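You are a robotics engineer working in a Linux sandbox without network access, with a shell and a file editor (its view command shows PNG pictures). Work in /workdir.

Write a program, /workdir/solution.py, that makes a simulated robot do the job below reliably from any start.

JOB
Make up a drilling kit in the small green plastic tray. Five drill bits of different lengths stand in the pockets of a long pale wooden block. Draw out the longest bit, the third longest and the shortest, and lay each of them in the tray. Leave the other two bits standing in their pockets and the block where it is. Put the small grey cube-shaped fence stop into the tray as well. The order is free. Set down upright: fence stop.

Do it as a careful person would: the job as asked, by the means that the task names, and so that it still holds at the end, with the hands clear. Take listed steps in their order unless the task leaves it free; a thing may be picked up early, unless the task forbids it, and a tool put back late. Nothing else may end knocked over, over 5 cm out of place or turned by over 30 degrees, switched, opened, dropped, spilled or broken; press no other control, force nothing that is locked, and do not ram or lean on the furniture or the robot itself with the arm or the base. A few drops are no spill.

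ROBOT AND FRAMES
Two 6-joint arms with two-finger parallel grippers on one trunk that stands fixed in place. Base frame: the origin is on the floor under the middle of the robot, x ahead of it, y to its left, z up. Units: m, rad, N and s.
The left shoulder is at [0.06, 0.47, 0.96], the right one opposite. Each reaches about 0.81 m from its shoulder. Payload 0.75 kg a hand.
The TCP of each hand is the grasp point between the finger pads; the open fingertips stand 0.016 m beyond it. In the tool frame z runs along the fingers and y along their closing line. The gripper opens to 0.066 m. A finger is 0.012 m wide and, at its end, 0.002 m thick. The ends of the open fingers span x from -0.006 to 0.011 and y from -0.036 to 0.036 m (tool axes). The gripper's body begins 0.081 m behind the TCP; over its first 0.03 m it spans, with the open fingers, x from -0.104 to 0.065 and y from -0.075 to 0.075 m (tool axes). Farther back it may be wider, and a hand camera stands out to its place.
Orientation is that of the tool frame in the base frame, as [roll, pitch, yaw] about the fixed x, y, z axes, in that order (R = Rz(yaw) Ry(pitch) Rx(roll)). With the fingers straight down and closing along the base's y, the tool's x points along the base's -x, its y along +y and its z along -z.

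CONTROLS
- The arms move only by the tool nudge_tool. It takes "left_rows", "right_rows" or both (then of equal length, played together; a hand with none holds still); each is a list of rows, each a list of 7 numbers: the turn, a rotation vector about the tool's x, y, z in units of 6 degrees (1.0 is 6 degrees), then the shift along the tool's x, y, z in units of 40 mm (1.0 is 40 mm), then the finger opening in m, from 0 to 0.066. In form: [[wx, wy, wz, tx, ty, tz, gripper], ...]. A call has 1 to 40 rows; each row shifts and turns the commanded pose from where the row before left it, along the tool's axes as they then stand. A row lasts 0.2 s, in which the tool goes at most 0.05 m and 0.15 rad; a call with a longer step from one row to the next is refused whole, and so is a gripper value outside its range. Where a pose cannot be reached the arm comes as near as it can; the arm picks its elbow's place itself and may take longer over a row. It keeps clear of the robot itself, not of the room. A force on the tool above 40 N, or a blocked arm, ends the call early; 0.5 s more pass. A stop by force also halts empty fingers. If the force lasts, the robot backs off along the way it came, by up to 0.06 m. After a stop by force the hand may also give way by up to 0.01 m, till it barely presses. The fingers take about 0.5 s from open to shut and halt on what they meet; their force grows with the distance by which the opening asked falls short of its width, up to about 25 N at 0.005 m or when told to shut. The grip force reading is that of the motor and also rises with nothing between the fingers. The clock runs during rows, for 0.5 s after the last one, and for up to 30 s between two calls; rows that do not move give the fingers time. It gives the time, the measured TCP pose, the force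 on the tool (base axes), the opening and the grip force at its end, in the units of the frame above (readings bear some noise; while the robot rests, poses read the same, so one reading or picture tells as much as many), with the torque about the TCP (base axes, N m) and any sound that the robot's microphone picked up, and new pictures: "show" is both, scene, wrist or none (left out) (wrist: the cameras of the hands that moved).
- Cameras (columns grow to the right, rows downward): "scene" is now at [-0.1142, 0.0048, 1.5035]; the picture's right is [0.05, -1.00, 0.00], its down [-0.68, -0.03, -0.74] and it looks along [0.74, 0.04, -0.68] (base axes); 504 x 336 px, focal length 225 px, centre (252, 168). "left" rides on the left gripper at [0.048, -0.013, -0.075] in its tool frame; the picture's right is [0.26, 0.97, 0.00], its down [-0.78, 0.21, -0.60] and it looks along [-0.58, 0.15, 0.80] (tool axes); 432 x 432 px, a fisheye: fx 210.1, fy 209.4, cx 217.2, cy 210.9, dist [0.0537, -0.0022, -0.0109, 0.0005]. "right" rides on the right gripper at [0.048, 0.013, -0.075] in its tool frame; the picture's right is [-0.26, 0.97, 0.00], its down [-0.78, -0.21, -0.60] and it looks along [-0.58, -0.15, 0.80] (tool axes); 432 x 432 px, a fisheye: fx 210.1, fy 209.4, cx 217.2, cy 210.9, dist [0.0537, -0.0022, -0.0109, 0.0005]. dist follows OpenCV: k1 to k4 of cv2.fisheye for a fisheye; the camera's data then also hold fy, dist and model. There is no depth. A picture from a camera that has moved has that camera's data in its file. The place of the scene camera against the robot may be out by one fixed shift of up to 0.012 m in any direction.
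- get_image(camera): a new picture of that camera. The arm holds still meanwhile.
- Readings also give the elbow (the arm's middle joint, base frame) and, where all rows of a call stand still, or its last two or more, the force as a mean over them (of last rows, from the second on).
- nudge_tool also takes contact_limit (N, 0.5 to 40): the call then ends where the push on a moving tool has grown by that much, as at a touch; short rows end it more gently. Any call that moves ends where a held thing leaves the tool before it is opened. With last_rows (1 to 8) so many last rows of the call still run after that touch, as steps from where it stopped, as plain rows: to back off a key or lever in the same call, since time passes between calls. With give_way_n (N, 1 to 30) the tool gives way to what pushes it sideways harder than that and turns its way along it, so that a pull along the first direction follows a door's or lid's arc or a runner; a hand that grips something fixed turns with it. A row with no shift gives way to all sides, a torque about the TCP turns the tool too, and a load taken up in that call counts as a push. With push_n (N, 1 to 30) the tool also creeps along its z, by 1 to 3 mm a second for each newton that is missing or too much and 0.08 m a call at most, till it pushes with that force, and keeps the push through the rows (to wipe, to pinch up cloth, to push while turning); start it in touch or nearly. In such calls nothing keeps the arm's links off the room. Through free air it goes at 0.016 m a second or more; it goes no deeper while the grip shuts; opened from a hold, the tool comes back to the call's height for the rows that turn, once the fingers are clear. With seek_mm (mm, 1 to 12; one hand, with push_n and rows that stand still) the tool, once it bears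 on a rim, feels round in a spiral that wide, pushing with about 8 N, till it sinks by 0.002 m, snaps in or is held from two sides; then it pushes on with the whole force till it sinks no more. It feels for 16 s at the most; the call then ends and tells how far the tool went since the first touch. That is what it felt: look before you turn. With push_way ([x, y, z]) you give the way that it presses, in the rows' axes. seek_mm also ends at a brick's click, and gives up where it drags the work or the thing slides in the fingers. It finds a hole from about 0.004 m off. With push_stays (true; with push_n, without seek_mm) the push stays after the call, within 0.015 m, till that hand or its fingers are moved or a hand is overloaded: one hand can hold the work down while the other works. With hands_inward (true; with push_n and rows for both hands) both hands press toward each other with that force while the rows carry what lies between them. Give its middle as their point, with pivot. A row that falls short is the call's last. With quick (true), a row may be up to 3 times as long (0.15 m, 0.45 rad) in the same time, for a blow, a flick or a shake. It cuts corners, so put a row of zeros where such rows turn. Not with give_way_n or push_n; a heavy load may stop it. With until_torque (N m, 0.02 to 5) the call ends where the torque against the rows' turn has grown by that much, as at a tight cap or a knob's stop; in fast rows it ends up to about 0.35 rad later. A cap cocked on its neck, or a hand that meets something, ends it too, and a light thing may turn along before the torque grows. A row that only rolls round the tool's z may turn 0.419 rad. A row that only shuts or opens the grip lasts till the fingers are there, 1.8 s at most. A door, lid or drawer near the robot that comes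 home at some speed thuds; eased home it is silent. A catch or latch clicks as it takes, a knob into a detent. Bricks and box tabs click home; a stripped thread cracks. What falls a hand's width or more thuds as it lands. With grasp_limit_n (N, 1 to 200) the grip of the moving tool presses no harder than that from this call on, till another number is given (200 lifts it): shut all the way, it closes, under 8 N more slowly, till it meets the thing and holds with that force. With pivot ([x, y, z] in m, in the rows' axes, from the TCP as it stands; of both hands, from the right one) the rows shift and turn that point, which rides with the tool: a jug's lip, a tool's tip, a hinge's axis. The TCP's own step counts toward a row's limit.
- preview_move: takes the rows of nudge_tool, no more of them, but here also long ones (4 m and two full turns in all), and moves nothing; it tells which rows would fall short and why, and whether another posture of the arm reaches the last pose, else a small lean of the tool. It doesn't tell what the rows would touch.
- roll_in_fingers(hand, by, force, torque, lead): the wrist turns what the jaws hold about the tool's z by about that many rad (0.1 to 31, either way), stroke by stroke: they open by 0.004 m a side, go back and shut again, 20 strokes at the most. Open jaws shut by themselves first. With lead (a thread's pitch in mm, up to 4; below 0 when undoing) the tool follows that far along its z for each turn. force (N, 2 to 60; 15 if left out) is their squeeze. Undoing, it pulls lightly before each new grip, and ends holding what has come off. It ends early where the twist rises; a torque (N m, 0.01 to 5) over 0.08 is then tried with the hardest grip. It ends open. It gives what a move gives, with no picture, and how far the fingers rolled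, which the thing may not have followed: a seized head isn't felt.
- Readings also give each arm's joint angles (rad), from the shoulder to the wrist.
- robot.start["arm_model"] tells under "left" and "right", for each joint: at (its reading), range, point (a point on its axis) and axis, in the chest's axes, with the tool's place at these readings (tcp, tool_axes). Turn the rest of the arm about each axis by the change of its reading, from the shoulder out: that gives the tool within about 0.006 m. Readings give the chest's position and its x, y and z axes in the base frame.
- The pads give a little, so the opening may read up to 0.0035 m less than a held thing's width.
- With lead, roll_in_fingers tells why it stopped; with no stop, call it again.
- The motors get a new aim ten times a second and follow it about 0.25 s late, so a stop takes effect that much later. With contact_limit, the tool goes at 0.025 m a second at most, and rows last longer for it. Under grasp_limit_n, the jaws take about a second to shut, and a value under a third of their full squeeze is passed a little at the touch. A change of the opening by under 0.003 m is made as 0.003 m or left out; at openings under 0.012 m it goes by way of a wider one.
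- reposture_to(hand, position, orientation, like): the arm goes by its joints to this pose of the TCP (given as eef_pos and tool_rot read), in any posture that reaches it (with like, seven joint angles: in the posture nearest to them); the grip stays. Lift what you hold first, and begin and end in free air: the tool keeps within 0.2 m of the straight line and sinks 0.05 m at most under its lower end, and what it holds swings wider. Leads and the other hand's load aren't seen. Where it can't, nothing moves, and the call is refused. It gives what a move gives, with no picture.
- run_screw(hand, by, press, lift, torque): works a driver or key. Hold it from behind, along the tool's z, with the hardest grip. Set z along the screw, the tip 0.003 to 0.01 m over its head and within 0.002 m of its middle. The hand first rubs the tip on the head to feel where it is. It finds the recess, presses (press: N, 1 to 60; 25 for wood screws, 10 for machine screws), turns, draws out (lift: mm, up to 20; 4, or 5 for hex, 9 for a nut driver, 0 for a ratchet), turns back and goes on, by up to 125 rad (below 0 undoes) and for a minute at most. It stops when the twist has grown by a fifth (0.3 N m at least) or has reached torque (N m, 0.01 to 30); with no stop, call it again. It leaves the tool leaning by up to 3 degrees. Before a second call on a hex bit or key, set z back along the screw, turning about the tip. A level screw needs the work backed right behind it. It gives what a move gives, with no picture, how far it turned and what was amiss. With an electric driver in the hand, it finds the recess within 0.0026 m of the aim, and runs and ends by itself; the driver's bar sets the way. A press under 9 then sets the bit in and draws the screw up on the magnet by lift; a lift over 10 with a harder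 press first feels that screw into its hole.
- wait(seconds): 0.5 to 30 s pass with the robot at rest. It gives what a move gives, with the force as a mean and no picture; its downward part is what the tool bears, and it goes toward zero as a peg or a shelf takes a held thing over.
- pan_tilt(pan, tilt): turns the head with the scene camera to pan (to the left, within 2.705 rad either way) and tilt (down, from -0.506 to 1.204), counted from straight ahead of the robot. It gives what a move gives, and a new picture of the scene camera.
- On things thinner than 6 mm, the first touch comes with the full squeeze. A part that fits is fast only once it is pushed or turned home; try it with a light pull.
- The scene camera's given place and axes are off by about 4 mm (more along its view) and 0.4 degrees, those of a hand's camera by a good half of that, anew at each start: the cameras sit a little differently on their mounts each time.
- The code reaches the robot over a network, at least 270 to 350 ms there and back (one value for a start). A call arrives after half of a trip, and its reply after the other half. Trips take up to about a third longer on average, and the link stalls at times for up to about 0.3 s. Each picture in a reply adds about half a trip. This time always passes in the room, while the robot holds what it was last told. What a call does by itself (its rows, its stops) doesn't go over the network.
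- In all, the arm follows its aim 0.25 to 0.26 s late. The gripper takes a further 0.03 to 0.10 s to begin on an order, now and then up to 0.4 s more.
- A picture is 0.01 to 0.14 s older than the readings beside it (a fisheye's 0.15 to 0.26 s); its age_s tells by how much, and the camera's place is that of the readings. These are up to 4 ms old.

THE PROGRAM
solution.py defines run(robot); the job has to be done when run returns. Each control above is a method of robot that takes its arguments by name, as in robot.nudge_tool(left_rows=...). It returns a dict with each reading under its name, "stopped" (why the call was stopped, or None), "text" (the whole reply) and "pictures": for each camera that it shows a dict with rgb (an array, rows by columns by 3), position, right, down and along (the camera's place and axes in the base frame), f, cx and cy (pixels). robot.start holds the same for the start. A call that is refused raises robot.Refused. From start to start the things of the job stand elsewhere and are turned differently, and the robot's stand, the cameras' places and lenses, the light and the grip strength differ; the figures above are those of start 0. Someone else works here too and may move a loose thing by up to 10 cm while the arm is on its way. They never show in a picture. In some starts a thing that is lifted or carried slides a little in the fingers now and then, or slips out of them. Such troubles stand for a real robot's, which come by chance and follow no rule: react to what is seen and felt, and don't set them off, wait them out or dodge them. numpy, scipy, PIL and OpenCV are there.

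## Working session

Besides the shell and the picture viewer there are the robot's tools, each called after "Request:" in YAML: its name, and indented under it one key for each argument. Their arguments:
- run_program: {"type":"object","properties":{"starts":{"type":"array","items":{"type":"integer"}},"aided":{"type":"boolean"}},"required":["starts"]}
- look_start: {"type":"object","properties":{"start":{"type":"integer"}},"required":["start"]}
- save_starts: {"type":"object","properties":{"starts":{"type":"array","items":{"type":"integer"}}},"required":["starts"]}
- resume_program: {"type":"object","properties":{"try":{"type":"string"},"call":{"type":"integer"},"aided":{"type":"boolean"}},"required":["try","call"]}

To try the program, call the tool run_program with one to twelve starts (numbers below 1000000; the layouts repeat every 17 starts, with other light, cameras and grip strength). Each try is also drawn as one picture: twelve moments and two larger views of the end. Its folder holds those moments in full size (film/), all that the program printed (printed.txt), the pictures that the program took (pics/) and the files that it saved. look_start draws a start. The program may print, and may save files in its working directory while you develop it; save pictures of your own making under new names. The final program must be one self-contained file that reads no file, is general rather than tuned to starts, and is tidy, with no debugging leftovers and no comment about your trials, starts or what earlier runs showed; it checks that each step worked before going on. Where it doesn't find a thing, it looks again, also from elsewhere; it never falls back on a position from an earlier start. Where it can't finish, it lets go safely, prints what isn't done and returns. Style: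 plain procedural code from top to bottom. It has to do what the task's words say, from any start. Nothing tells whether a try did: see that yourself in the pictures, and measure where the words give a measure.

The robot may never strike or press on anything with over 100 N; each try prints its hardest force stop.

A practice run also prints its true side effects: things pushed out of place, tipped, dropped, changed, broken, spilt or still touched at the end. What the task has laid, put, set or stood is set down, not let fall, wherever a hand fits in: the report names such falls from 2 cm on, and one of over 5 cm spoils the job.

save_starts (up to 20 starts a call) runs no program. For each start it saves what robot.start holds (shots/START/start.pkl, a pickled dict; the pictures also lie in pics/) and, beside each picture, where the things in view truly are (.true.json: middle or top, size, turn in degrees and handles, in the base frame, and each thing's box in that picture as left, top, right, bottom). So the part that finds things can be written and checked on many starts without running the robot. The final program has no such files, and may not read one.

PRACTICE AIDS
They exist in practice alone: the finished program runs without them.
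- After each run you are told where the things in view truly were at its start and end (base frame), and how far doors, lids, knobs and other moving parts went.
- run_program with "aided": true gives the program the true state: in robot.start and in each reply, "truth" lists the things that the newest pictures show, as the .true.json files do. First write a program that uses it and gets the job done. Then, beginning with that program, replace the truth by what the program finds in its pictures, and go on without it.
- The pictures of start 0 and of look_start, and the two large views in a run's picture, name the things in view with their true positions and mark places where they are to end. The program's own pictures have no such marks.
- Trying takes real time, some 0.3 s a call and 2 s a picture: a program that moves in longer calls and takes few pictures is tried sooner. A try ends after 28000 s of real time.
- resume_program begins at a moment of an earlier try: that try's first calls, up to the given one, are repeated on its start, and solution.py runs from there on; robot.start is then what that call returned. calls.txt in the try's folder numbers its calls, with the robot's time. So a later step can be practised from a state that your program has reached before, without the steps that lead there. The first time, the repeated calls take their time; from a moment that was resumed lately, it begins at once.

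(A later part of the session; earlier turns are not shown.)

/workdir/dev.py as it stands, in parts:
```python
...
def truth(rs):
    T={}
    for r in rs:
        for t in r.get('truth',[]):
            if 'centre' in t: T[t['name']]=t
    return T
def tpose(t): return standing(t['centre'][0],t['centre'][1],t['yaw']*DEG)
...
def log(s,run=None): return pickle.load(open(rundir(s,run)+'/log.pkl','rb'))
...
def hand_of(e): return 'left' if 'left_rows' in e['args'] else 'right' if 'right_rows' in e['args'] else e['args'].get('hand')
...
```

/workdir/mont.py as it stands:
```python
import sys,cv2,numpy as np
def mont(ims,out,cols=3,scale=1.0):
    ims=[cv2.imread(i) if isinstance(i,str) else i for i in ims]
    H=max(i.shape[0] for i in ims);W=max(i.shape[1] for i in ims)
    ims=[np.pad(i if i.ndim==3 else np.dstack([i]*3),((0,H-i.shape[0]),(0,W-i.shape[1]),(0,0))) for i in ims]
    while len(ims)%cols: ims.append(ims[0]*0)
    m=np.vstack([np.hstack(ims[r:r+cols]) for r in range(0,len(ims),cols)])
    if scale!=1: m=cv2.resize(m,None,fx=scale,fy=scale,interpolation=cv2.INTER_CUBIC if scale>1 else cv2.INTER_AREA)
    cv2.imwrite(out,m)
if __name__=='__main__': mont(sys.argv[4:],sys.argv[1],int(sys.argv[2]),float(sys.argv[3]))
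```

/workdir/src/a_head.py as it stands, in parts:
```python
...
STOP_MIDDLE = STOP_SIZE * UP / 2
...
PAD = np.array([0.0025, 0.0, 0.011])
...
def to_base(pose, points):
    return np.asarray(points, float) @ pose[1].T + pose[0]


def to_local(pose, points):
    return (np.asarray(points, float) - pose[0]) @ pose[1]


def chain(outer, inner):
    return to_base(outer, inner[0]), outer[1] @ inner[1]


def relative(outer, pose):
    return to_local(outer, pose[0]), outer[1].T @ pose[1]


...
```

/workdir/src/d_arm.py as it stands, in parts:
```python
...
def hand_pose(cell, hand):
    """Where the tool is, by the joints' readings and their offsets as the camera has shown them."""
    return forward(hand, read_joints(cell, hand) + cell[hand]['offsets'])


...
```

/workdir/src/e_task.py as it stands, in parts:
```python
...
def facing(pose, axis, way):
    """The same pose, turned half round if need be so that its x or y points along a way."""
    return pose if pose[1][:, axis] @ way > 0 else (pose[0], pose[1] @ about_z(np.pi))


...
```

```bash
cd /workdir && cat src/c_find.py; cat dev.py; ls old; grep -l fit_held_stop -r old runs/*/solution.py | head
```

```text
# ---------------------------------------------------------------- finding the things

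def plan_image(view, image, z, xs, ys):
    """An image as it lies on the level plane at height z."""
    return sample(image, project(view, grid(xs, ys, [z]))).reshape(len(xs), len(ys))


def bench_grid(step):
    """Coordinates along x and y over the space before the robot."""
    return np.arange(0.2, 1.0, step), np.arange(-0.65, 0.65, step)


def peaks(score, width, count):
    """The best places of a plan image, each the best in a window of some width, as (score, row, column)."""
    tops = np.argwhere(score == ndimage.maximum_filter(score, width))
    return sorted(((score[i, j], i, j) for i, j in tops), reverse=True)[:count]


def contrast_score(view, image, contour, pose, margin):
    """A score for best_placing: how much higher an image is just inside a contour than just outside."""
    eye = to_local(pose, view['pose'][0])
    points, tangents = contour(eye)
    inward = unit(np.cross(points - eye, tangents)) * margin

    def score(pixels_of):
        inner, outer = pixels_of(points + inward), pixels_of(points - inward)
        seen = is_seen(view, inner) & is_seen(view, outer)
        return ((sample(image, inner) - sample(image, outer)) * seen).mean(1)

    return score


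def tray_contour(eye):
    """The tray's outline without the foot of its long sides, where a label may hide the green."""
    points, tangents = outline(box_corners(TRAY_SIZE), eye, 0.004)
    green = (points[:, 2] > 0.001) | (np.abs(points[:, 0]) > 0.078)
    return points[green], tangents[green]


def tray_seam(eye):
    """The seam between the tray's light floor and its darker walls, as far as the rim doesn't hide it."""
    points, tangents = outline(box_corners(np.append(TRAY_INSIDE + 0.002, 0)) + TRAY_SEAM * UP, eye, 0.004, 0.04)
    at_rim = points + (eye - points) * (TRAY_SIZE[2] - TRAY_SEAM) / (eye[2] - TRAY_SEAM)
    shows = np.all(np.abs(at_rim[:, :2]) < TRAY_INSIDE / 2 - 0.003, 1)
    return points[shows], tangents[shows]


def stands_out(image, inner, outer):
    """By how much an image's mean over a disc exceeds that over a ring round it; widths are in pixels."""
    ring = (disc(outer + 10) - np.pad(disc(outer), 5)).astype(np.float32)
    return cv2.filter2D(image, -1, disc(inner) / disc(inner).sum()) - cv2.filter2D(image, -1, ring / ring.sum())


def spot_trays(view):
    """Places, best first, where a picture of the whole bench shows something like the tray."""
    xs, ys = bench_grid(0.004)
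    green, found = np.maximum(greenness(view), 0), []
    for _, i, j in peaks(stands_out(plan_image(view, green, BENCH_Z + 0.015, xs, ys), 45, 63), 49, 2):
        placings = []
        for yaw in np.arange(0, 180, 4) * DEG:
            pose = standing(xs[i], ys[j], yaw)
            score = contrast_score(view, green, tray_contour, pose, 0.008)
            placings.append(best_placing(view, pose, score, grid(span(0.044, 0.004), span(0.028, 0.004), [0]), [0]))
        found.append(max(placings, key=lambda placing: placing[0]))
    return [pose for mark, pose in sorted(found, key=lambda placing: -placing[0]) if mark > 0.33]


def fit_tray(view, guess, *reaches):
    """The tray in a hand camera's picture, within the first that will do of some reaches of a guess, or None."""
    green = greenness(view)
    contours = [(green, 0.12, tray_contour), (lightness(view), 0.06, tray_seam)]
    score = contrast_score(view, blur(np.maximum(green, 0), 2), tray_contour, guess, 0.006)
    slack = np.array([0.01, 0.01, 0.005, 2 * DEG, 2 * DEG, 4 * DEG]) * reaches[0] / 0.036

    def fit(pose):
        return fit_contours(view, contours, pose, (16, 10, 6, 3, 2), slack)

    fits = [fit(guess)]
    for reach in reaches:
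        if fits[-1][1].sum() < 150 or fits[-1][1].mean() < 0.9:
            shifts = grid(span(reach, reach / 12), span(reach, reach / 12), span(reaches[0] / 3, 0.012))
            fits.append(fit(fit(best_placing(view, guess, score, shifts, span(200 * reach, 4) * DEG)[1])[0]))
    pose, good = max(fits, key=lambda fit: 2 * fit[1].sum() - len(fit[1]))
    return pose if good.sum() > 50 and good.mean() > 0.7 else None


def spot_blocks(view):
    """Places, best first, where a picture of the whole bench shows a row of thin upright things."""
    xs, ys = bench_grid(0.003)
    dark = np.minimum(thin_darkness(view, 7), 0.45)
    pale = blur(cv2.morphologyEx(view['rgb'][..., 0], cv2.MORPH_CLOSE, disc(7)), 2)
    top = BENCH_Z + BLOCK_SIZE[2]
    pockets = plan_image(view, dark, top, xs, ys)
    posts = np.mean([plan_image(view, dark, top + z, xs, ys) for z in np.arange(0.01, 0.06, 0.007)], 0)
    on_wood = np.clip(plan_image(view, pale, top, xs, ys) / np.percentile(pale, 90), 0, 1) ** 2
    yaws = np.arange(0, 180, 3) * DEG
    scores = []
    for yaw in yaws:
        def moved(image, x, y=0.0):
            di, dj = (about_z(yaw) @ [x, y, 0])[:2] / 0.003
            return cv2.warpAffine(image, np.float32([[1, 0, -dj], [0, 1, -di]]), image.shape[::-1])

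        hole = pockets - np.maximum(moved(pockets, 0.015), moved(pockets, -0.015))
        post = posts - np.maximum(moved(posts, 0.015), moved(posts, -0.015))
        score = sum(moved(hole, x) for x in POCKETS_X) + sum(moved(post, x) for x in POCKETS_X[1:-1])
        scores.append(score * np.min([moved(on_wood, x) for x in POCKETS_X], 0))
    scores = np.array(scores)
    return [standing(xs[i], ys[j], yaws[scores[:, i, j].argmax()])
            for score, i, j in peaks(scores.max(0), 39, 3) if score > 0.3]


def pocket_edges(eye, filled):
    """Points and tangents on the pockets' rims; a bit hides the far part of its pocket."""
    points, tangents = [], []
    for number, x in enumerate(POCKETS_X):
        for quarter in range(4):
            tangent, outward = about_z(quarter * np.pi / 2)[:, :2].T
            for share in (-0.3, 0, 0.3):
                offset = POCKET_WIDTH * (0.5 * outward + share * tangent)
                if number not in filled or offset @ unit((eye - [x, 0, 0]) * [1, 1, 0]) > 0.001:
                    points.append(offset + [x, 0, BLOCK_SIZE[2]])
                    tangents.append(tangent)
    return np.array(points), np.array(tangents)


def match_lines(view, image, points, tangents, reach, least):
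    """Find, near a model's lines, the middles of the ridges of an image."""
    offsets = span(reach + 10, 0.5)
    pixels, normals, values, seen = cross_sections(view, image, points, tangents, offsets)
    ridge = ndimage.gaussian_filter1d(values, 5, axis=1) * ndimage.minimum_filter1d(seen, 21, axis=1)
    return best_match(pixels, normals, ridge[:, 20:-20], offsets[20:-20], least)


def fit_block(view, guess, filled, reach):
    """The block in a hand camera's picture, within `reach` of a guess, or None.

    filled lists the pockets known to hold a bit; None if that isn't known yet.
    """
    dark = thin_darkness(view, 27)
    soft = blur(dark, 1.5)
    eye = to_local(guess, view['pose'][0])
    near = np.array([0, np.sign(eye[1]), 0])
    mouths = np.array([[x, 0, BLOCK_SIZE[2]] for x in POCKETS_X])

    def score(pixels_of):
        middle = pixels_of(mouths + 0.002 * near)
        around = [sample(soft, pixels_of(mouths + by)) for by in ([0.013, 0, 0], [-0.013, 0, 0], 0.013 * near)]
        return (np.minimum(sample(soft, middle) - np.max(around, 0), 0.3) * is_seen(view, middle)).sum(1)

    def match(pose, reach):
        points, tangents = pocket_edges(to_local(pose, view['pose'][0]), range(1, 6) if filled is None else filled)
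        found = match_edges(view, dark, to_base(pose, points), tangents @ pose[1].T, reach, 0.08)
        if not filled:
            return (points, *found)
        shafts = grid(POCKETS_X[list(filled)], [0], BLOCK_SIZE[2] + np.arange(0.012, 0.056, 0.003))
        lines = match_lines(view, dark, to_base(pose, shafts), pose[1][:, 2], reach, 0.12)
        return (np.vstack([points, shafts]), np.vstack([found[0], lines[0]]), np.vstack([found[1], lines[1]]),
                np.concatenate([found[2], 0.3 * lines[2]]))

    pose = best_placing(view, guess, score, grid(span(reach, 0.003), span(reach, 0.003), span(reach / 2, 0.005)),
                        span(max(2, 200 * reach), 2) * DEG)[1]
    pose, good = refine(view, pose, match, (5, 4, 3, 2), [0.01, 0.01, 0.01, 2.5 * DEG, 2.5 * DEG, 5 * DEG])
    return pose if good.sum() > 30 and good.mean() > 0.65 else None


def standing_bit(view, block, pocket):
    """The length of the bit in a pocket (0 if it is empty, None if it is hidden) and its lean along the row."""
    dark = thin_darkness(view, 27)
    heights = np.arange(BLOCK_SIZE[2] + 0.012, 0.15, 0.001)

    def across(lean, by):
        points = grid(POCKETS_X[pocket] + by, [0], heights)
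        points[:, 0] += lean * (points[:, 2] - BLOCK_SIZE[2] / 2)
        pixels = project(view, to_base(block, points)).reshape(len(by), -1, 2)
        return sample(dark, pixels) * is_seen(view, pixels), is_seen(view, pixels)

    lean = max(span(0.22, 0.02), key=lambda lean: across(lean, span(0.002, 0.0005))[0][:, :45].mean())
    middle, seen = across(lean, span(0.004, 0.0005))
    sides = [across(lean, side * np.array([0.008, 0.009, 0.010]))[0].min(0) for side in (-1, 1)]
    contrast = middle.max(0) - np.maximum(*sides)
    usual = np.median(contrast[:30])
    end = np.argmax(np.cumsum(np.minimum(contrast, usual) - 0.4 * usual))
    if usual < 0.15:
        return (0.0 if seen[:, :30].mean() > 0.8 else None), 0.0
    return (heights[end] - POCKET_FLOOR if seen[:, end:end + 5].all() else None), lean


def spot_stops(view):
    """Places, best first, where a picture of the whole bench shows a small light grey thing."""
    xs, ys = bench_grid(0.003)
    light = np.clip(blur(view['rgb'], 0.7).mean(2) / np.percentile(view['rgb'], 85), 0, 1)
    grey = plan_image(view, np.clip(greyness(view) + 0.7, 0, 0.7) * light, BENCH_Z + 0.03, xs, ys)
    ring = (disc(35) - np.pad(disc(25), 5)).astype(np.float32)
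    on_bench = cv2.filter2D(plan_image(view, (light > 0.6).astype(np.float32), BENCH_Z + 0.03, xs, ys), -1,
                            ring / ring.sum())
    score = cv2.filter2D(grey, -1, disc(13) / disc(13).sum()) - cv2.filter2D(grey, -1, ring / ring.sum())
    score *= on_bench
    return [standing(xs[i], ys[j], 0.0) for score, i, j in peaks(score, 26, 3) if score > 0.1]


def stop_outline(eye):
    return outline(box_corners(STOP_SIZE - 0.001) + 0.0005 * UP, eye, 0.0015)


def stop_bevels(eye, up):
    """The lines where the stop's bright bevels end on its darker faces, which are those that look up less."""
    faces = [way for way in np.vstack([np.eye(3), -np.eye(3)])
             if (eye - STOP_MIDDLE) @ way > STOP_SIZE @ np.abs(way) / 2 + 0.01]
    lines = [(STOP_MIDDLE + STOP_SIZE * ((light + dark) / 2 + share * np.cross(dark, light)) - 0.002 * light,
              np.cross(dark, light))
             for light, dark in itertools.permutations(faces, 2) if (light - dark) @ up > 0.3
             for share in np.linspace(-0.4, 0.4, 25)]
    return np.reshape(lines, (-1, 2, 3)).swapaxes(0, 1)


def is_upright(pose):
    return pose[1][2, 2] > np.cos(12 * DEG)


def rests_flat(pose):
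    return np.abs(pose[1][2]).max() > np.cos(12 * DEG)


def settle_stop(view, starts, floor):
    """The best fit, from some poses, of the stop's body on a floor and its mark; None and 0 if it isn't the stop."""
    grey, light, corners = greyness(view), lightness(view), box_corners(STOP_SIZE)
    best, best_mark = None, 0
    for start in starts:
        contours = [(grey, 0.08, stop_outline), (light, 0.03, lambda eye: stop_bevels(eye, start[1][2]))]
        lean = DEG if rests_flat(start) else 8 * DEG
        pose, good = fit_contours(view, contours, start, (8, 5, 3, 2), [0.015, 0.015, 0.005, lean, lean, 15 * DEG])
        body = (silhouette(view, to_base(pose, corners)) > 0) & (view['hidden'] == 0)
        if good.sum() > 70 and body.any() and rests_flat(pose) == rests_flat(start):
            colour = np.median(view['rgb'][body & (light >= np.percentile(light[body], 70))], 0)
            mark = good.mean() - ((to_base(pose, corners)[:, 2].min() - floor) / 0.035) ** 2
            if mark > max(best_mark, 0.68) and colour.max() > max(100, 5 * np.ptp(colour)):
                best, best_mark = pose, mark
    if best and is_upright(best):
        best = best[0], about_z(bearing(best[1][:, 0]))
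    return best, best_mark


def stop_starts(view, poses, count):
    """The best few of some poses of the stop, each shifted to where its outline has the most contrast."""
    soft = blur(np.maximum(greyness(view), -1.2), 2)
    shifts = grid(span(0.012, 0.003), span(0.012, 0.003), span(0.004, 0.004))
    placings = [best_placing(view, pose, contrast_score(view, soft, stop_outline, pose, 0.003), shifts @ pose[1], [0])
                for pose in poses]
    return [pose for _, pose in sorted(placings, key=lambda placing: -placing[0])[:count]]


def grey_spot(view, point, reach):
    """The point on the level of a point, and within reach of it, where something like a grey cube stands."""
    pose = point, np.eye(3)
    score = contrast_score(view, blur(np.maximum(greyness(view), -1.2), 4),
                           lambda eye: outline(box_corners(0.04), eye, 0.008), pose, 0.008)
    return best_placing(view, pose, score, grid(span(reach, 0.005), span(reach, 0.005), [0]), [0])[1][0]


def toppled_poses(spot):
    """The ways in which the stop may rest at a spot on a side or an edge."""
    angles = np.arange(0, 180, 15) * DEG
    turns = [about_z(yaw) @ about_y(tip) @ np.roll(np.eye(3), edge, 0)
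             for edge, tip, yaw in itertools.product(range(3), angles, angles)]
    poses = [(spot + STOP_SIZE @ np.abs(axes[2]) / 2 * UP - axes @ STOP_MIDDLE, axes) for axes in turns]
    return [pose for pose in poses if not rests_flat(pose) or abs(pose[1][2, 2]) < 0.5]


def right_way_up(view, pose, likely):
    """Of the four poses that a toppled stop's body looks alike in, the one that its knob shows.

    Where the knob is out of sight, it is the one whose top faces most nearly a likely way.
    """
    busy = ndimage.gaussian_gradient_magnitude(lightness(view), 0.7)
    knob = box_corners(np.array([0.009, 0.005, 0.009])) + [0, 0.022, KNOB_HEIGHT - 0.0045]

    def mark(way):
        faces_us = unit(to_local(way, view['pose'][0]) - STOP_MIDDLE)[1] > 0.55
        shows = 100 * busy[silhouette(view, to_base(way, knob)) > 0].mean() - 6.5 if faces_us else 0
        return way[1][:, 2] @ likely + shows

    flips = map(np.diag, ([1, 1, 1], [-1, -1, 1], [1, -1, -1], [-1, 1, -1]))
    return max((chain(pose, (STOP_MIDDLE - flip @ STOP_MIDDLE, flip)) for flip in flips), key=mark)


def fit_stop(view, point):
    """The stop's body in a hand camera's picture, near a point on the bench, however it rests; or None."""
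    spots = np.unique([grey_spot(view, point, reach) for reach in (0.04, 0.12)], axis=0)
    starts = [start for spot in spots
              for start in stop_starts(view, [(spot, about_z(yaw)) for yaw in span(85, 10) * DEG], 4)]
    upright, mark = settle_stop(view, starts, point[2])
    if mark > 0.88:
        return upright
    starts = [start for spot, flat in itertools.product(spots, (True, False))
              for start in stop_starts(view, [pose for pose in toppled_poses(spot) if rests_flat(pose) == flat], 8)]
    toppled, toppled_mark = settle_stop(view, starts, point[2])
    return toppled if toppled_mark > max(0.88, mark + 0.12) else upright


def refit_stop(view, guess):
    """The stop's body close to a guess, or None."""
    nearby = stop_starts(view, [(guess[0], about_z(yaw) @ guess[1]) for yaw in span(8, 8) * DEG], 1)
    return settle_stop(view, [guess, *nearby], to_base(guess, box_corners(STOP_SIZE))[:, 2].min())[0]


def dullness(view):
    """By what share each pixel has less colour than its surroundings: high on thin steel things."""
    rgb = blur(view['rgb'], 0.7)
    around = np.ptp(cv2.medianBlur(rgb.astype(np.uint8), 45), axis=2).astype(np.float32)
    return np.maximum(around - np.ptp(rgb, axis=2), 0) / (around + 25)


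def fit_lying_bit(view, near, reach, length):
    """The likeliest level pose of a bit of some length within `reach` of a point, and its mark from 0 to 1."""
    step = 0.0015
    xs, ys = (near[axis] + span(reach + length, step) for axis in (0, 1))
    seen = plan_image(view, 1 - view['hidden'], near[2], xs, ys)
    dull = plan_image(view, np.minimum(dullness(view), 0.6) / 0.6, near[2], xs, ys) * seen
    offsets = span(length / 2 + 0.015, step)
    spots = grid(offsets, offsets, [0])
    best = (-np.inf, None)
    for yaw in np.arange(0, 180, 3) * DEG:
        x, y = (spots @ about_z(yaw))[:, :2].T

        def mean_over(part, least):
            kernel = part.reshape(len(offsets), -1) / part.sum()
            return cv2.filter2D(dull, -1, kernel) / np.maximum(cv2.filter2D(seen, -1, kernel), least)

        beside = [mean_over((np.abs(x) < length / 2) & (np.abs(y - side) < 0.0015), 0.3) for side in (-0.009, 0.009)]
        beyond = mean_over((np.abs(np.abs(x) - length / 2 - 0.008) < 0.006) & (np.abs(y) < 0.0015), 0.3)
        marks = mean_over((np.abs(x) < length / 2) & (np.abs(y) < 0.0015), 0.8) - sum(beside) / 2 - beyond / 4
        marks[np.hypot(*np.meshgrid(xs - near[0], ys - near[1], indexing='ij')) > reach] = -np.inf
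        i, j = np.unravel_index(marks.argmax(), marks.shape)
        if marks[i, j] > best[0]:
            best = (marks[i, j], (np.array([xs[i], ys[j], near[2]]), about_z(yaw)))
    return best[1], best[0]
import pickle,glob,time,json,sys,os
for f in sorted(glob.glob('/workdir/src/[a-y]_*.py')): exec(compile(open(f).read(),f,'exec'))
from mont import mont
np.set_printoptions(precision=1,suppress=True,linewidth=190)
def tool_of(r,h): return np.array(r[h+'_eef_pos']),Rotation.from_euler('xyz',r[h+'_tool_rot']).as_matrix()
def truth(rs):
    T={}
    for r in rs:
        for t in r.get('truth',[]):
            if 'centre' in t: T[t['name']]=t
    return T
def tpose(t): return standing(t['centre'][0],t['centre'][1],t['yaw']*DEG)
def perr(p,q):
    if p is None: return 'None'
    w=turn_between(q[1],p[1])
    if abs(w[2])>np.pi/2: w=turn_between(q[1],p[1]@about_z(np.pi))
    return f'{(p[0]-q[0])*1000} {w/DEG}'
def canvas(v,k=2): return cv2.resize(np.clip(v['rgb'][:,:,::-1],0,255).astype(np.uint8),None,fx=k,fy=k,interpolation=cv2.INTER_CUBIC)
def dots(im,v,P,col=(0,0,255),k=2):
    for p in project(v,P): cv2.circle(im,tuple(((p+.5)*k).astype(int)),1,col,-1)
def rundir(s,run=None):
    return sorted(glob.glob(f'/workdir/runs/{run or "*"}_start{s}'))[-1]
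def log(s,run=None): return pickle.load(open(rundir(s,run)+'/log.pkl','rb'))
def truth0(s):
    T=truth([{'truth':json.load(open(f))['things']} for f in glob.glob(f'/workdir/shots/{s%17}/pics/*.true.json')])
    b=standing(*(np.array(T['10 mm drill bit']['centre'][:2])+.0424),45*DEG)
    return {'tray':tpose(T['kit tray']),'block':b,'stop':tpose(T['fence stop'])}
class Replay:
    def __init__(s,r): s.r=r
    def __getattr__(s,n): return lambda **k: s.r
def hand_of(e): return 'left' if 'left_rows' in e['args'] else 'right' if 'right_rows' in e['args'] else e['args'].get('hand')
def relook(e):
    import copy
    c=copy.deepcopy(e['cell']); c['robot']=Replay(e['reply']); c['reply']=e['reply']; h=hand_of(e)
    return c,h,look(c,h)
def pic(e,label=None):
    p=list(e['reply']['pictures'].values())[0]; im=np.ascontiguousarray(np.asarray(p['rgb'])[:,:,::-1]).astype(np.uint8)
    if label: cv2.putText(im,label,(4,im.shape[0]-8),0,0.5,(0,255,255),1)
    return im
def edges(size,n=25):
    c=box_corners(size); return np.vstack([np.linspace(a,b,n) for a,b in itertools.combinations(c,2) if (np.abs(a-b)>1e-9).sum()==1])
def show_contours(v,contours,pose,k=2,base=None):
    im=canvas(v,k) if base is None else base
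    for image,least,contour in contours:
        P,Tn=contour(to_local(pose,v['pose'][0])); W=to_base(pose,P)
        f,n,w=match_edges(v,image,W,Tn@pose[1].T,2,least); px=project(v,W); e=((px-f)*n).sum(1); seen=is_seen(v,px)
        for p,ee,ww,s in zip(px,e,w,seen):
            if s: cv2.circle(im,tuple(((p+.5)*k).astype(int)),2,(255,0,0) if ww<=.2 else (0,0,255) if abs(ee)>=1.3 else (0,255,255),-1)
    return im
solution_v5_final.py
src_v1
src_v2
src_v3
src_v3b
src_v4b
src_v5
old/src_v1/z_dev.py
old/src_v3b/z_dev.py
old/src_v4b/z_dev.py
old/src_v3/z_dev.py
old/src_v2/z_dev.py
old/src_v5/z_dev.py
runs/005_start1/solution.py
runs/005_start4/solution.py
runs/006_start1/solution.py
runs/006_start5/solution.py
```

```bash
cd /workdir && cat t83.py; ls runs | cut -d_ -f1 | sort | uniq -c | awk '{printf "%s:%s ", $2,$1}'; python3 - <<'E'
from dev import *
L=log(1005,'035')
print(L[39]['reply']['truth'])
print(L[39]['cell']['right'])
E
```

```text
from dev import *
E=[]
for d in sorted(sum([glob.glob(f'runs/{r}_start*') for r in sys.argv[1:]],[])):
    L=pickle.load(open(d+'/log.pkl','rb')); s=int(d.split('start')[1]); T0=truth0(s)['tray']
    for i,e in enumerate(L):
        w=[x.split(':')[0] for x in e['where']]; c=e['cell']
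        if 'touch_down' in w and 'set_down' in w and 'touch_down' not in str(L[i-1]['where']):
            h=hand_of(e); ld=c[h]['load']; c=dict(c,reply=L[i-1]['reply']); T=truth([x['reply'] for x in L[:i]])['fence stop']
            tool=hand_pose(c,h); est=relative(c['tray'],chain(tool,ld['held'])); tr=facing(T0,0,c['tray'][1][:,0])
            true=to_local(tr,T['centre'])-STOP_MIDDLE; err=(true-est[0])*1000
            yaw=wrap(2*((T['yaw']+45)*DEG-bearing(est[1][:,0])))/2/DEG
            ax=relative(c['tray'],tool)[1]; cl=ax[:,1]*np.sign(ax[0,1]); fw=unit(ax[:,2]*[1,1,0])
            pts=to_base(relative(c['tray'],tool),hand_points(ld['opening'])); pts=pts[pts[:,2]<.045]
            print(d[5:],'est',est[0]*1000,'err',err,'close %.1f fwd %.1f yaw %.0f'%(err@cl,err@fw,yaw),'heading %.0f tilt %.0f'%(bearing(fw)/DEG,np.arccos(-ax[2,2])/DEG),'finger room %.0f'%(94-pts[:,0].max()*1000),'roll off %.1f'%(c[h]['offsets'][5]/DEG), 'w %.0f'%(ld['width']*1000))
            E.append([*err,err@cl,err@fw])
E=np.array(E); print(E.mean(0),E.std(0))
002:1 003:1 004:12 005:2 006:2 007:4 008:12 012:12 013:1 014:1 015:12 016:4 017:1 018:1 019:1 020:1 021:1 022:1 023:1 024:1 025:1 026:1 027:4 028:10 031:12 032:12 033:1 034:1 035:12 [{'name': '10 mm drill bit', 'centre': [0.573, 0.12, 0.924], 'size': [0.01, 0.01, 0.12], 'yaw': -135.0, 'tilt': 0, 'foot_top_z': [0.864, 0.984]}, {'name': 'kit tray', 'top': [0.495, -0.028, 0.866], 'size': [0.188, 0.128], 'yaw': -45.0}, {'name': '6 mm drill bit', 'centre': [0.615, 0.163, 0.912], 'size': [0.009, 0.008, 0.096], 'yaw': -135.0, 'tilt': 0, 'foot_top_z': [0.864, 0.96]}, {'name': '4 mm drill bit', 'centre': [0.658, 0.205, 0.906], 'size': [0.009, 0.008, 0.084], 'yaw': -135.0, 'tilt': 0, 'foot_top_z': [0.864, 0.948]}, {'name': 'fence stop', 'centre':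 [0.514, -0.073, 0.922], 'size': [0.05, 0.042, 0.042], 'yaw': -62.0, 'tilt': 5, 'foot_top_z': [0.898, 0.945]}, {'name': 'kit tray', 'centre': [0.495, -0.028, 0.877], 'size': [0.2, 0.14, 0.03], 'yaw': -45.0, 'tilt': 1, 'foot_top_z': [0.86, 0.893]}, {'name': '8 mm drill bit', 'centre': [0.594, 0.141, 0.918], 'size': [0.009, 0.008, 0.108], 'yaw': -135.0, 'tilt': 0, 'foot_top_z': [0.864, 0.972]}, {'name': 'drill bit block', 'centre': [0.615, 0.163, 0.872], 'size': [0.2, 0.05, 0.024], 'yaw': -135.0, 'tilt': 0, 'foot_top_z': [0.86, 0.884]}, {'name': '5 mm drill bit', 'centre': [0.636, 0.184, 0.909], 'size': [0.009, 0.008, 0.09], 'yaw': -135.0, 'tilt': 0, 'foot_top_z': [0.864, 0.954]}, {'name': 'cutting mat', 'centre': [0.837, -0.112, 0.861], 'size': [0.61, 0.457, 0.003], 'yaw': -132.0, 'tilt': 0, 'foot_top_z': [0.86, 0.863]}]
{'aim': array([ 0.7,  0.5,  1.2, -0.1,  0.9,  0.4]), 'ways': array([ 1., -1.,  1., -1., -1.,  1.]), 'offsets': array([-0. ,  0. ,  0. , -0. , -0. , -0.1]), 'mount': (array([ 0.1,  0. , -0.1]), array([[-0.3, -0.8, -0.6],
       [ 1. , -0.2, -0.2],
       [-0. , -0.6,  0.8]])), 'gap': 0.0, 'load': {'thing': {'name': 'fence stop', 'pocket': None, 'pose': None, 'put': False, 'place': (0.056, -0.026), 'size': array([0.1, 0.1, 0. ]), 'core': array([0.1, 0. , 0. ]), 'thinnest': np.float64(0.029), 'holds': [array([0., 0.]), array([3.1, 0. ]), array([-1.6,  0. ]), array([-1.6,  0. ]), array([-1.6,  0. ]), array([1.6, 0. ]), array([1.6, 0. ]), array([1.6, 0. ])], 'opening': 0.066, 'tilt': 0.4363323129985824, 'leeway': 0.006, 'home': array([ 0.6, -0.2,  0.9])}, 'held': (array([0., 0., 0.]), array([[-0. , -0.9, -0.5],
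       [-1. ,  0. ,  0. ],
       [ 0. ,  0.5, -0.9]])), 'width': 0.049, 'opening': 0.06, 'droop': 0.0, 'hover': 0.0}}
```

```bash
cd /workdir && cat > t87.py <<'E'
from dev import *
# at each look over the tray with a load: true place of the load minus the believed one (tray frame, mm)
for d in sorted(sum([glob.glob(f'runs/{r}_start*') for r in sys.argv[2:]],[])):
    if not os.path.exists(d+'/log.pkl'): continue
    L=pickle.load(open(d+'/log.pkl','rb')); s=int(d.split('start')[1])
    for i,e in enumerate(L[:-1]):
        w=[x.split(':')[0] for x in e['where']]
        if w[-2:]!=['put_in_tray','look']: continue
        h=hand_of(e); c=dict(L[i+1]['cell'],reply=e['reply']); ld=c[h].get('load')
        if not ld or 'thing' not in ld: continue
        th=ld['thing']; T=truth([e['reply']])
        if (th['pocket'] is None)!=(sys.argv[1]=='stop'): continue
        nm='fence stop' if th['pocket'] is None else {'longest bit':'10','third longest bit':'6','shortest bit':'4'}[th['name']]+' mm drill bit'
        if nm not in T or 'kit tray' not in T: continue
        tr=facing(tpose(T['kit tray']),0,c['tray'][1][:,0]); tool=hand_pose(c,h); est=relative(c['tray'],chain(tool,ld['held']))
        mid=to_base(est,STOP_MIDDLE if th['pocket'] is None else [0,0,0])
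        err=(to_local(tr,T[nm]['centre'])-mid)*1000
        print(d[5:],i+1,nm[:5],'err',err,'tilt',T[nm].get('tilt'),'w %.0f'%(ld['width']*1000),'gap %.1f'%(e['reply'][h+'_finger_gap']*1000),'padz %.0f'%(to_local(ld['held'],PAD)[2]*1000),'foot %.0f'%((T[nm]['foot_top_z'][0]-.861)*1000), '<<<' if abs(err[2])>7 else '')
E
python3 t87.py stop 015 016 027 028 031 035
```

```text
Traceback (most recent call last):
  File "/workdir/t87.py", line 18, in <module>
    print(d[5:],i+1,nm[:5],'err',err,'tilt',T[nm].get('tilt'),'w %.0f'%(ld['width']*1000),'gap %.1f'%(e['reply'][h+'_finger_gap']*1000),'padz %.0f'%(to_local(ld['held'],PAD)[2]*1000),'foot %.0f'%((T[nm]['foot_top_z'][0]-.861)*1000), '<<<' if abs(err[2])>7 else '')
                                                                        ~~^^^^^^^^^
KeyError: 'width'
```

```bash
cd /workdir && python3 t87.py bit 015 016 027 028 031 035
```

```text
Traceback (most recent call last):
  File "/workdir/t87.py", line 18, in <module>
    print(d[5:],i+1,nm[:5],'err',err,'tilt',T[nm].get('tilt'),'w %.0f'%(ld['width']*1000),'gap %.1f'%(e['reply'][h+'_finger_gap']*1000),'padz %.0f'%(to_local(ld['held'],PAD)[2]*1000),'foot %.0f'%((T[nm]['foot_top_z'][0]-.861)*1000), '<<<' if abs(err[2])>7 else '')
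                                                                        ~~^^^^^^^^^
KeyError: 'width'
```

```bash
cd /workdir && sed -i "s/ld\['width'\]/ld.get('width',0)/" t87.py && python3 t87.py stop 015 016 027 028 031 035;  python3 t87.py bit 015 016 027 028 031 035 | awk '{print}' | cut -c1-120
```

```text
016_start119 33 fence err [-0.3  5.6 -0.1] tilt 1 w 0 gap 41.8 padz 26 foot 57 
016_start132 35 fence err [ 0.6  4.8 -1.6] tilt 1 w 0 gap 49.1 padz 26 foot 59 
016_start144 34 fence err [-3.2 -1.2 -0.7] tilt 1 w 0 gap 49.3 padz 26 foot 65 
016_start150 35 fence err [-2.9 -2.3  0.4] tilt 1 w 0 gap 49.3 padz 26 foot 58 
027_start135 42 fence err [-5.8 -2.9  1.5] tilt 2 w 50 gap 49.5 padz 32 foot 66 
027_start144 63 fence err [-0.4  3.8  0.2] tilt 1 w 43 gap 42.3 padz 26 foot 60 
027_start150 59 fence err [-3.4 -1.3  3.3] tilt 1 w 49 gap 49.3 padz 26 foot 67 
027_start152 61 fence err [-8.8 -0.2  2.6] tilt 2 w 49 gap 49.3 padz 26 foot 67 
028_start170 36 fence err [-1.2  7.7  3. ] tilt 1 w 42 gap 41.2 padz 26 foot 64 
028_start171 34 fence err [ 0.3  0.7 -0. ] tilt 1 w 41 gap 40.7 padz 26 foot 65 
028_start173 34 fence err [-1.   3.8  1.6] tilt 2 w 41 gap 40.7 padz 26 foot 55 
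028_start175 35 fence err [-4.  -1.4  0.4] tilt 3 w 49 gap 49.3 padz 26 foot 63 
028_start177 53 fence err [-2.5 -1.  -1.1] tilt 1 w 49 gap 49.3 padz 26 foot 63 
028_start178 52 fence err [-3.5 -2.2 -1.9] tilt 1 w 49 gap 49.3 padz 26 foot 65 
028_start182 35 fence err [-1.4  3.9 -0.7] tilt 2 w 49 gap 49.2 padz 26 foot 67 
028_start183 36 fence err [-10.9  -0.4  -1.1] tilt 1 w 49 gap 49.1 padz 26 foot 50 
028_start185 34 fence err [-1.2  3.8  1.3] tilt 1 w 49 gap 49.1 padz 26 foot 62 
031_start177 35 fence err [-3.6 -2.5 -0.1] tilt 0 w 49 gap 49.3 padz 26 foot 60 
031_start180 51 fence err [-0.7  0.9 -1.5] tilt 1 w 41 gap 40.7 padz 26 foot 47 
031_start205 33 fence err [-2.2  0.6 -1.7] tilt 1 w 40 gap 40.5 padz 26 foot 61 
031_start212 37 fence err [-4.1 -1.1 -0.6] tilt 3 w 49 gap 49.2 padz 26 foot 64 
031_start219 33 fence err [ 1.8  8.6 -6.2] tilt 1 w 49 gap 49.3 padz 26 foot 60 
031_start224 31 fence err [-3.4  2.5  0.3] tilt 2 w 41 gap 40.7 padz 26 foot 52 
031_start227 33 fence err [ 1.2  3.8 -0.7] tilt 2 w 49 gap 49.2 padz 26 foot 64 
031_start234 39 fence err [ 1.2  3.1 -1.1] tilt 2 w 49 gap 49.3 padz 26 foot 63 
031_start238 31 fence err [-1.2  3.2  3.1] tilt 1 w 43 gap 42.9 padz 26 foot 64 
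031_start254 34 fence err [-3.9 -4.1 -2.1] tilt 3 w 49 gap 49.3 padz 37 foot 59 
031_start284 49 fence err [0.1 4.2 0.8] tilt 1 w 49 gap 49.2 padz 26 foot 66 
031_start296 34 fence err [-3.2 -2.7 -0.9] tilt 1 w 49 gap 49.0 padz 26 foot 57 
035_start1005 40 fence err [ -2.1   0.5 -22.8] tilt 5 w 49 gap 49.0 padz 26 foot 37 <<<
035_start1005 46 fence err [ -2.7  -1.6 -22.6] tilt 2 w 49 gap 49.0 padz 26 foot 32 <<<
035_start1005 55 fence err [ -1.9  -1.  -23.7] tilt 2 w 49 gap 49.0 padz 26 foot 32 <<<
035_start1009 31 fence err [-6.3  0.5 -0.2] tilt 2 w 49 gap 49.3 padz 26 foot 59 
035_start1014 36 fence err [-3.4  2.   1.5] tilt 4 w 49 gap 49.0 padz 26 foot 56 
035_start152 38 fence err [-2.7 -0.5 -3.8] tilt 2 w 49 gap 49.3 padz 37 foot 52 
035_start183 53 fence err [ 0.4  4.7 -2.7] tilt 1 w 49 gap 49.1 padz 26 foot 50 
035_start202 32 fence err [ 1.2  6.3 -3. ] tilt 1 w 49 gap 49.0 padz 26 foot 56 
035_start229 51 fence err [-1.5  3.6 -2.2] tilt 1 w 49 gap 49.0 padz 26 foot 59 
035_start264 47 fence err [ 2.  -0.4 -0.7] tilt 2 w 49 gap 49.1 padz 26 foot 58 
035_start273 52 fence err [-0.2  4.  -5.1] tilt 1 w 41 gap 40.6 padz 26 foot 60 
035_start276 35 fence err [-0.8  3.7 -0.1] tilt 2 w 41 gap 40.7 padz 26 foot 50 
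035_start279 33 fence err [ 0.6  0.4 -8.8] tilt 1 w 49 gap 49.1 padz 26 foot 53 <<<
035_start290 33 fence err [-1.8  2.5 -0.4] tilt 1 w 41 gap 40.6 padz 26 foot 61 
016_start119 68 10 mm err [ 1.1 -0.3  1.2] tilt 85 w 0 gap 8.2 padz 4 foot 57 
016_start119 100 6 mm  err [ 0.4 -0.1  2.1] tilt 85 w 0 gap 4.4 padz 4 foot 66 
016_start119 133 4 mm  err [1.2 0.6 1.7] tilt 85 w 0 gap 2.5 padz 5 foot 69 
016_start132 74 10 mm err [ 0.5 -0.2  2.8] tilt 84 w 0 gap 8.2 padz 5 foot 67 
016_start132 107 6 mm  err [0.9 0.5 1.8] tilt 85 w 0 gap 4.3 padz 2 foot 68 
016_start132 139 4 mm  err [ 1.7 -0.7  1.6] tilt 85 w 0 gap 2.3 padz 4 foot 66 
016_start144 69 10 mm err [3.7 0.7 2.6] tilt 82 w 0 gap 8.7 padz 4 foot 58 
016_start144 100 6 mm  err [ 1.4 -0.3  3.6] tilt 82 w 0 gap 4.8 padz 5 foot 58 
016_start144 133 4 mm  err [ 1.8 -1.   2.5] tilt 83 w 0 gap 2.5 padz 4 foot 69 
016_start150 77 10 mm err [-4.8 -0.5  2.3] tilt 83 w 0 gap 8.6 padz 4 foot 56 
016_start150 107 6 mm  err [0.2 0.1 2.7] tilt 84 w 0 gap 4.7 padz 3 foot 71 
016_start150 142 4 mm  err [-0.3 -0.9  3. ] tilt 84 w 0 gap 2.5 padz 5 foot 71 
027_start135 80 10 mm err [ 1.  -0.1  2.6] tilt 83 w 9 gap 8.8 padz 5 foot 55 
027_start135 117 6 mm  err [0.9 0.5 2.8] tilt 84 w 5 gap 4.7 padz 4 foot 65 
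027_start135 150 4 mm  err [ 1.4 -0.4  3.2] tilt 84 w 2 gap 2.7 padz 3 foot 71 
027_start144 98 10 mm err [5.7 0.2 1.8] tilt 83 w 9 gap 8.7 padz 3 foot 57 
027_start144 126 6 mm  err [3.5 0.2 2.5] tilt 82 w 5 gap 4.8 padz 4 foot 61 
027_start144 158 4 mm  err [ 1.8 -0.6  2.8] tilt 83 w 2 gap 2.5 padz 4 foot 73 
027_start150 101 10 mm err [0.9 0.3 2.7] tilt 84 w 9 gap 8.6 padz 4 foot 62 
027_start150 134 6 mm  err [0.4 0.6 3.4] tilt 84 w 5 gap 4.7 padz 3 foot 73 
027_start150 167 4 mm  err [ 0.4 -0.5  3.7] tilt 83 w 3 gap 2.7 padz 4 foot 74 
027_start152 97 10 mm err [1.2 0.7 2.3] tilt 82 w 9 gap 8.7 padz 4 foot 54 
027_start152 132 6 mm  err [0.3 1.1 3.2] tilt 83 w 5 gap 4.8 padz 4 foot 68 
027_start152 163 4 mm  err [ 2.  -0.1  2.8] tilt 83 w 2 gap 2.5 padz 3 foot 67 
028_start170 86 10 mm err [0.2 0.8 2.5] tilt 84 w 9 gap 8.7 padz 4 foot 58 
028_start170 119 6 mm  err [0.3 0.6 3.8] tilt 84 w 4 gap 4.5 padz 3 foot 66 
028_start170 154 4 mm  err [-0.3 -0.4  3. ] tilt 83 w 2 gap 2.5 padz 4 foot 71 
028_start171 85 10 mm err [1.6 0.2 2.7] tilt 83 w 9 gap 8.6 padz 4 foot 59 
028_start171 116 6 mm  err [1.8 0.4 2. ] tilt 84 w 4 gap 4.3 padz 4 foot 65 
028_start171 149 4 mm  err [ 1.5 -0.3  1.9] tilt 84 w 2 gap 2.5 padz 4 foot 64 
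028_start173 80 10 mm err [2.8 0.6 1.9] tilt 82 w 9 gap 8.6 padz 4 foot 51 
028_start173 107 6 mm  err [2.1 1.  2.8] tilt 82 w 4 gap 4.5 padz 3 foot 61 
028_start173 135 4 mm  err [ 2.8 -0.6  3.9] tilt 82 w 2 gap 2.5 padz 6 foot 59 
028_start175 84 10 mm err [1.2 0.4 2.7] tilt 83 w 8 gap 8.5 padz 4 foot 56 
028_start175 114 6 mm  err [1.  1.  2.7] tilt 83 w 5 gap 4.6 padz 3 foot 59 
028_start175 142 4 mm  err [1.1 0.7 2.6] tilt 83 w 2 gap 2.5 padz 4 foot 61 
028_start177 107 10 mm err [ 1.3 -0.6  3.2] tilt 83 w 8 gap 8.5 padz 3 foot 57 
028_start177 175 6 mm  err [ 3.8 -0.9  2.7] tilt 82 w 4 gap 4.5 padz 4 foot 65 
028_start177 208 4 mm  err [ 2.7 -1.5  2. ] tilt 83 w 2 gap 2.5 padz 4 foot 70 
028_start178 103 10 mm err [2.1 0.4 1.5] tilt 82 w 9 gap 8.4 padz 4 foot 57 
028_start178 134 6 mm  err [ 1.2 -1.1  3.5] tilt 83 w 4 gap 4.4 padz 3 foot 60 
028_start178 164 4 mm  err [ 1.4 -1.3  2.6] tilt 83 w 2 gap 2.2 padz 4 foot 70 
028_start180 502 10 mm err [ 0.7 -0.2  2.8] tilt 83 w 9 gap 8.7 padz 4 foot 58 
028_start180 532 6 mm  err [ 0.7 -0.3  3.2] tilt 84 w 5 gap 4.6 padz 4 foot 69 
028_start180 562 4 mm  err [ 1.  -1.2  2.7] tilt 84 w 3 gap 2.7 padz 4 foot 69 
028_start182 83 10 mm err [1.7 0.9 2.1] tilt 84 w 9 gap 8.6 padz 4 foot 57 
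028_start182 114 6 mm  err [1.1 0.2 2.7] tilt 83 w 5 gap 4.6 padz 3 foot 54 
028_start182 146 4 mm  err [ 2.4 -0.4  3.2] tilt 83 w 2 gap 2.6 padz 4 foot 55 
028_start183 90 10 mm err [2.1 0.4 4. ] tilt 84 w 9 gap 8.6 padz 4 foot 73 
028_start183 125 6 mm  err [ 1.2 -0.7  3.4] tilt 84 w 4 gap 4.4 padz 5 foot 73 
028_start183 157 4 mm  err [ 0.6 -2.3  2.8] tilt 84 w 2 gap 2.4 padz 4 foot 73 
028_start185 86 10 mm err [1.2 0.1 3.3] tilt 84 w 8 gap 8.5 padz 3 foot 64 
028_start185 118 6 mm  err [ 0.6 -0.   3.4] tilt 84 w 4 gap 4.5 padz 2 foot 65 
028_start185 147 4 mm  err [ 0.4 -0.5  2.6] tilt 84 w 2 gap 2.4 padz 5 foot 65 
031_start177 86 10 mm err [1.1 0.  3. ] tilt 83 w 8 gap 8.5 padz 3 foot 55 
031_start177 118 6 mm  err [ 2.2 -1.   3.3] tilt 82 w 4 gap 4.5 padz 5 foot 62 
031_start177 150 4 mm  err [ 1.7 -2.   2.7] tilt 82 w 2 gap 2.5 padz 4 foot 67 
031_start180 98 10 mm err [0.1 0.6 2.4] tilt 83 w 8 gap 8.4 padz 5 foot 56 
031_start180 132 6 mm  err [ 0.4 -0.3  2.5] tilt 84 w 5 gap 4.6 padz 4 foot 70 
031_start180 169 4 mm  err [ 0.2 -1.5  2.5] tilt 84 w 3 gap 2.7 padz 4 foot 72 
031_start205 83 10 mm err [2.2 0.6 2.9] tilt 84 w 8 gap 8.5 padz 5 foot 61 
031_start205 112 6 mm  err [2.  1.  2.3] tilt 85 w 4 gap 4.4 padz 5 foot 66 
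031_start205 143 4 mm  err [1.  0.4 3.2] tilt 85 w 2 gap 2.4 padz 3 foot 64 
031_start212 88 10 mm err [ 2.4 -0.3  2.6] tilt 84 w 9 gap 8.5 padz 6 foot 65 
031_start212 121 6 mm  err [ 1.4 -0.1  2.8] tilt 83 w 5 gap 4.6 padz 5 foot 67 
031_start212 153 4 mm  err [ 1.6 -0.7  3. ] tilt 83 w 2 gap 2.4 padz 3 foot 73 
031_start219 81 10 mm err [ 4.8 -3.5 -0.9] tilt 84 w 9 gap 8.7 padz 5 foot 63 
031_start219 111 6 mm  err [ 3.9 -0.4  2. ] tilt 84 w 5 gap 4.6 padz 3 foot 66 
031_start219 142 4 mm  err [ 3.9 -1.1  1.5] tilt 84 w 3 gap 2.6 padz 3 foot 68 
031_start224 79 10 mm err [4.1 0.7 3. ] tilt 82 w 8 gap 8.5 padz 3 foot 53 
031_start224 109 6 mm  err [4.2 0.5 3.2] tilt 82 w 5 gap 4.6 padz 4 foot 58 
031_start224 140 4 mm  err [ 4.  -1.3  2.5] tilt 82 w 2 gap 2.5 padz 3 foot 61 
031_start227 85 10 mm err [ 2.5 -0.1  3.1] tilt 84 w 8 gap 8.4 padz 4 foot 62 
031_start227 116 6 mm  err [1.2 0.5 2.5] tilt 84 w 4 gap 4.4 padz 4 foot 62 
031_start227 149 4 mm  err [ 2.3 -0.8  2.6] tilt 84 w 2 gap 2.4 padz 4 foot 67 
031_start234 89 10 mm err [ 2.4 -0.9  2.9] tilt 84 w 9 gap 8.6 padz 4 foot 69 
031_start234 120 6 mm  err [ 2.7 -0.5  2.7] tilt 84 w 5 gap 4.7 padz 4 foot 71 
031_start234 153 4 mm  err [ 2.5 -0.9  2.1] tilt 84 w 3 gap 2.7 padz 4 foot 70 
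031_start238 83 10 mm err [0.3 0.9 1.7] tilt 83 w 9 gap 8.6 padz 3 foot 55 
031_start238 119 6 mm  err [ 0.3 -0.2  3. ] tilt 84 w 4 gap 4.5 padz 2 foot 64 
031_start238 152 4 mm  err [-0.4  1.   2.1] tilt 84 w 3 gap 2.6 padz 5 foot 68 
031_start254 85 10 mm err [ 0.9 -0.6  2.3] tilt 83 w 9 gap 8.5 padz 4 foot 55 
031_start254 115 6 mm  err [0.7 0.5 2.5] tilt 84 w 5 gap 4.8 padz 3 foot 63 
031_start254 154 4 mm  err [ 0.7 -0.3  2.3] tilt 85 w 3 gap 2.7 padz 4 foot 68 
031_start284 99 10 mm err [2.3 0.7 2.2] tilt 83 w 8 gap 8.1 padz 3 foot 57 
031_start284 128 6 mm  err [3.9 0.  2.3] tilt 82 w 4 gap 4.4 padz 3 foot 53 
031_start284 162 4 mm  err [ 4.2 -1.6  3.3] tilt 81 w 2 gap 2.2 padz 4 foot 59 
031_start296 82 10 mm err [ 2.4 -0.2  2.3] tilt 83 w 8 gap 8.4 padz 5 foot 58 
031_start296 114 6 mm  err [ 2.2 -0.3  2.8] tilt 82 w 5 gap 4.7 padz 5 foot 67 
031_start296 148 4 mm  err [ 1.4 -1.   3. ] tilt 82 w 2 gap 2.5 padz 4 foot 69 
035_start1005 98 10 mm err [5.4 1.7 2. ] tilt 84 w 8 gap 8.5 padz 5 foot 66 
035_start1005 130 6 mm  err [0.6 1.3 3.1] tilt 84 w 4 gap 4.5 padz 4 foot 73 
035_start1005 160 4 mm  err [ 1.3 -0.9  2.2] tilt 83 w 2 gap 2.5 padz 4 foot 71 
035_start1009 78 10 mm err [ 2.2 -0.5  2.4] tilt 83 w 9 gap 8.6 padz 3 foot 58 
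035_start1009 114 6 mm  err [ 1. -1.  2.] tilt 84 w 4 gap 4.6 padz 2 foot 64 
035_start1009 144 4 mm  err [ 1.8 -1.2  2.7] tilt 84 w 2 gap 2.4 padz 4 foot 65 
035_start1014 85 10 mm err [0.9 0.6 2.6] tilt 83 w 8 gap 8.4 padz 2 foot 54 
035_start1014 115 6 mm  err [1.1 0.1 2.3] tilt 83 w 5 gap 4.6 padz 3 foot 58 
035_start1014 149 4 mm  err [1.8 0.4 2.7] tilt 83 w 2 gap 2.3 padz 3 foot 63 
035_start152 86 10 mm err [0.2 0.9 2.6] tilt 82 w 9 gap 8.7 padz 5 foot 55 
035_start152 129 6 mm  err [1.7 0.9 2.5] tilt 82 w 4 gap 4.5 padz 3 foot 67 
035_start152 160 4 mm  err [1.3 0.3 2.3] tilt 82 w 3 gap 2.8 padz 3 foot 66 
035_start183 105 10 mm err [ 1.8 -0.2  3.3] tilt 84 w 9 gap 8.6 padz 4 foot 71 
035_start183 136 6 mm  err [ 1.3 -0.3  2.7] tilt 84 w 4 gap 4.4 padz 3 foot 70 
035_start183 170 4 mm  err [ 1.8 -1.7  2.4] tilt 83 w 2 gap 2.4 padz 4 foot 68 
035_start202 79 10 mm err [ 0.4 -0.3  2.3] tilt 85 w 8 gap 8.3 padz 3 foot 62 
035_start202 114 6 mm  err [2.2 0.8 2.6] tilt 86 w 5 gap 4.1 padz 4 foot 64 
035_start202 140 4 mm  err [0.9 0.2 2.7] tilt 85 w 2 gap 2.3 padz 4 foot 65 
035_start229 99 10 mm err [ 1.7 -0.5  3.3] tilt 84 w 8 gap 8.4 padz 3 foot 58 
035_start229 127 6 mm  err [2.6 0.3 2.7] tilt 83 w 5 gap 4.6 padz 4 foot 60 
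035_start229 161 4 mm  err [ 2.6 -1.1  3.1] tilt 84 w 2 gap 2.3 padz 4 foot 72 
035_start264 93 10 mm err [ 0.6 -0.7  2.9] tilt 84 w 8 gap 8.5 padz 4 foot 61 
035_start264 121 6 mm  err [0.6 0.  2.7] tilt 84 w 4 gap 4.5 padz 4 foot 65 
035_start264 148 4 mm  err [ 0.6 -1.4  1.9] tilt 84 w 2 gap 2.4 padz 3 foot 68 
035_start273 102 10 mm err [2.5 0.5 1.5] tilt 83 w 9 gap 8.6 padz 4 foot 59 
035_start273 135 6 mm  err [0.2 0.7 2.1] tilt 86 w 5 gap 4.6 padz 2 foot 67 
035_start273 166 4 mm  err [-0.5  0.2  1.7] tilt 85 w 2 gap 2.6 padz 4 foot 57 
035_start276 86 10 mm err [0.1 0.1 0.9] tilt 83 w 9 gap 8.4 padz 4 foot 61 
035_start276 126 6 mm  err [ 2.2 -0.   2.9] tilt 84 w 5 gap 4.4 padz 5 foot 69 
035_start276 161 4 mm  err [-0.3 -0.6  1.9] tilt 84 w 2 gap 2.5 padz 3 foot 66 
035_start279 87 10 mm err [ 1.1 -0.5  1.6] tilt 82 w 9 gap 8.5 padz 4 foot 54 
035_start279 116 6 mm  err [1.4 0.  2.4] tilt 82 w 5 gap 4.6 padz 3 foot 66 
035_start279 149 4 mm  err [ 2.8 -1.5  3.1] tilt 82 w 2 gap 2.6 padz 4 foot 64 
035_start290 80 10 mm err [1.5 0.6 2.7] tilt 84 w 8 gap 8.5 padz 4 foot 58 
035_start290 113 6 mm  err [1.6 2.1 1.9] tilt 86 w 4 gap 4.5 padz 3 foot 70 
035_start290 146 4 mm  err [0.6 1.1 2.4] tilt 86 w 2 gap 2.4 padz 5 foot 66 
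```

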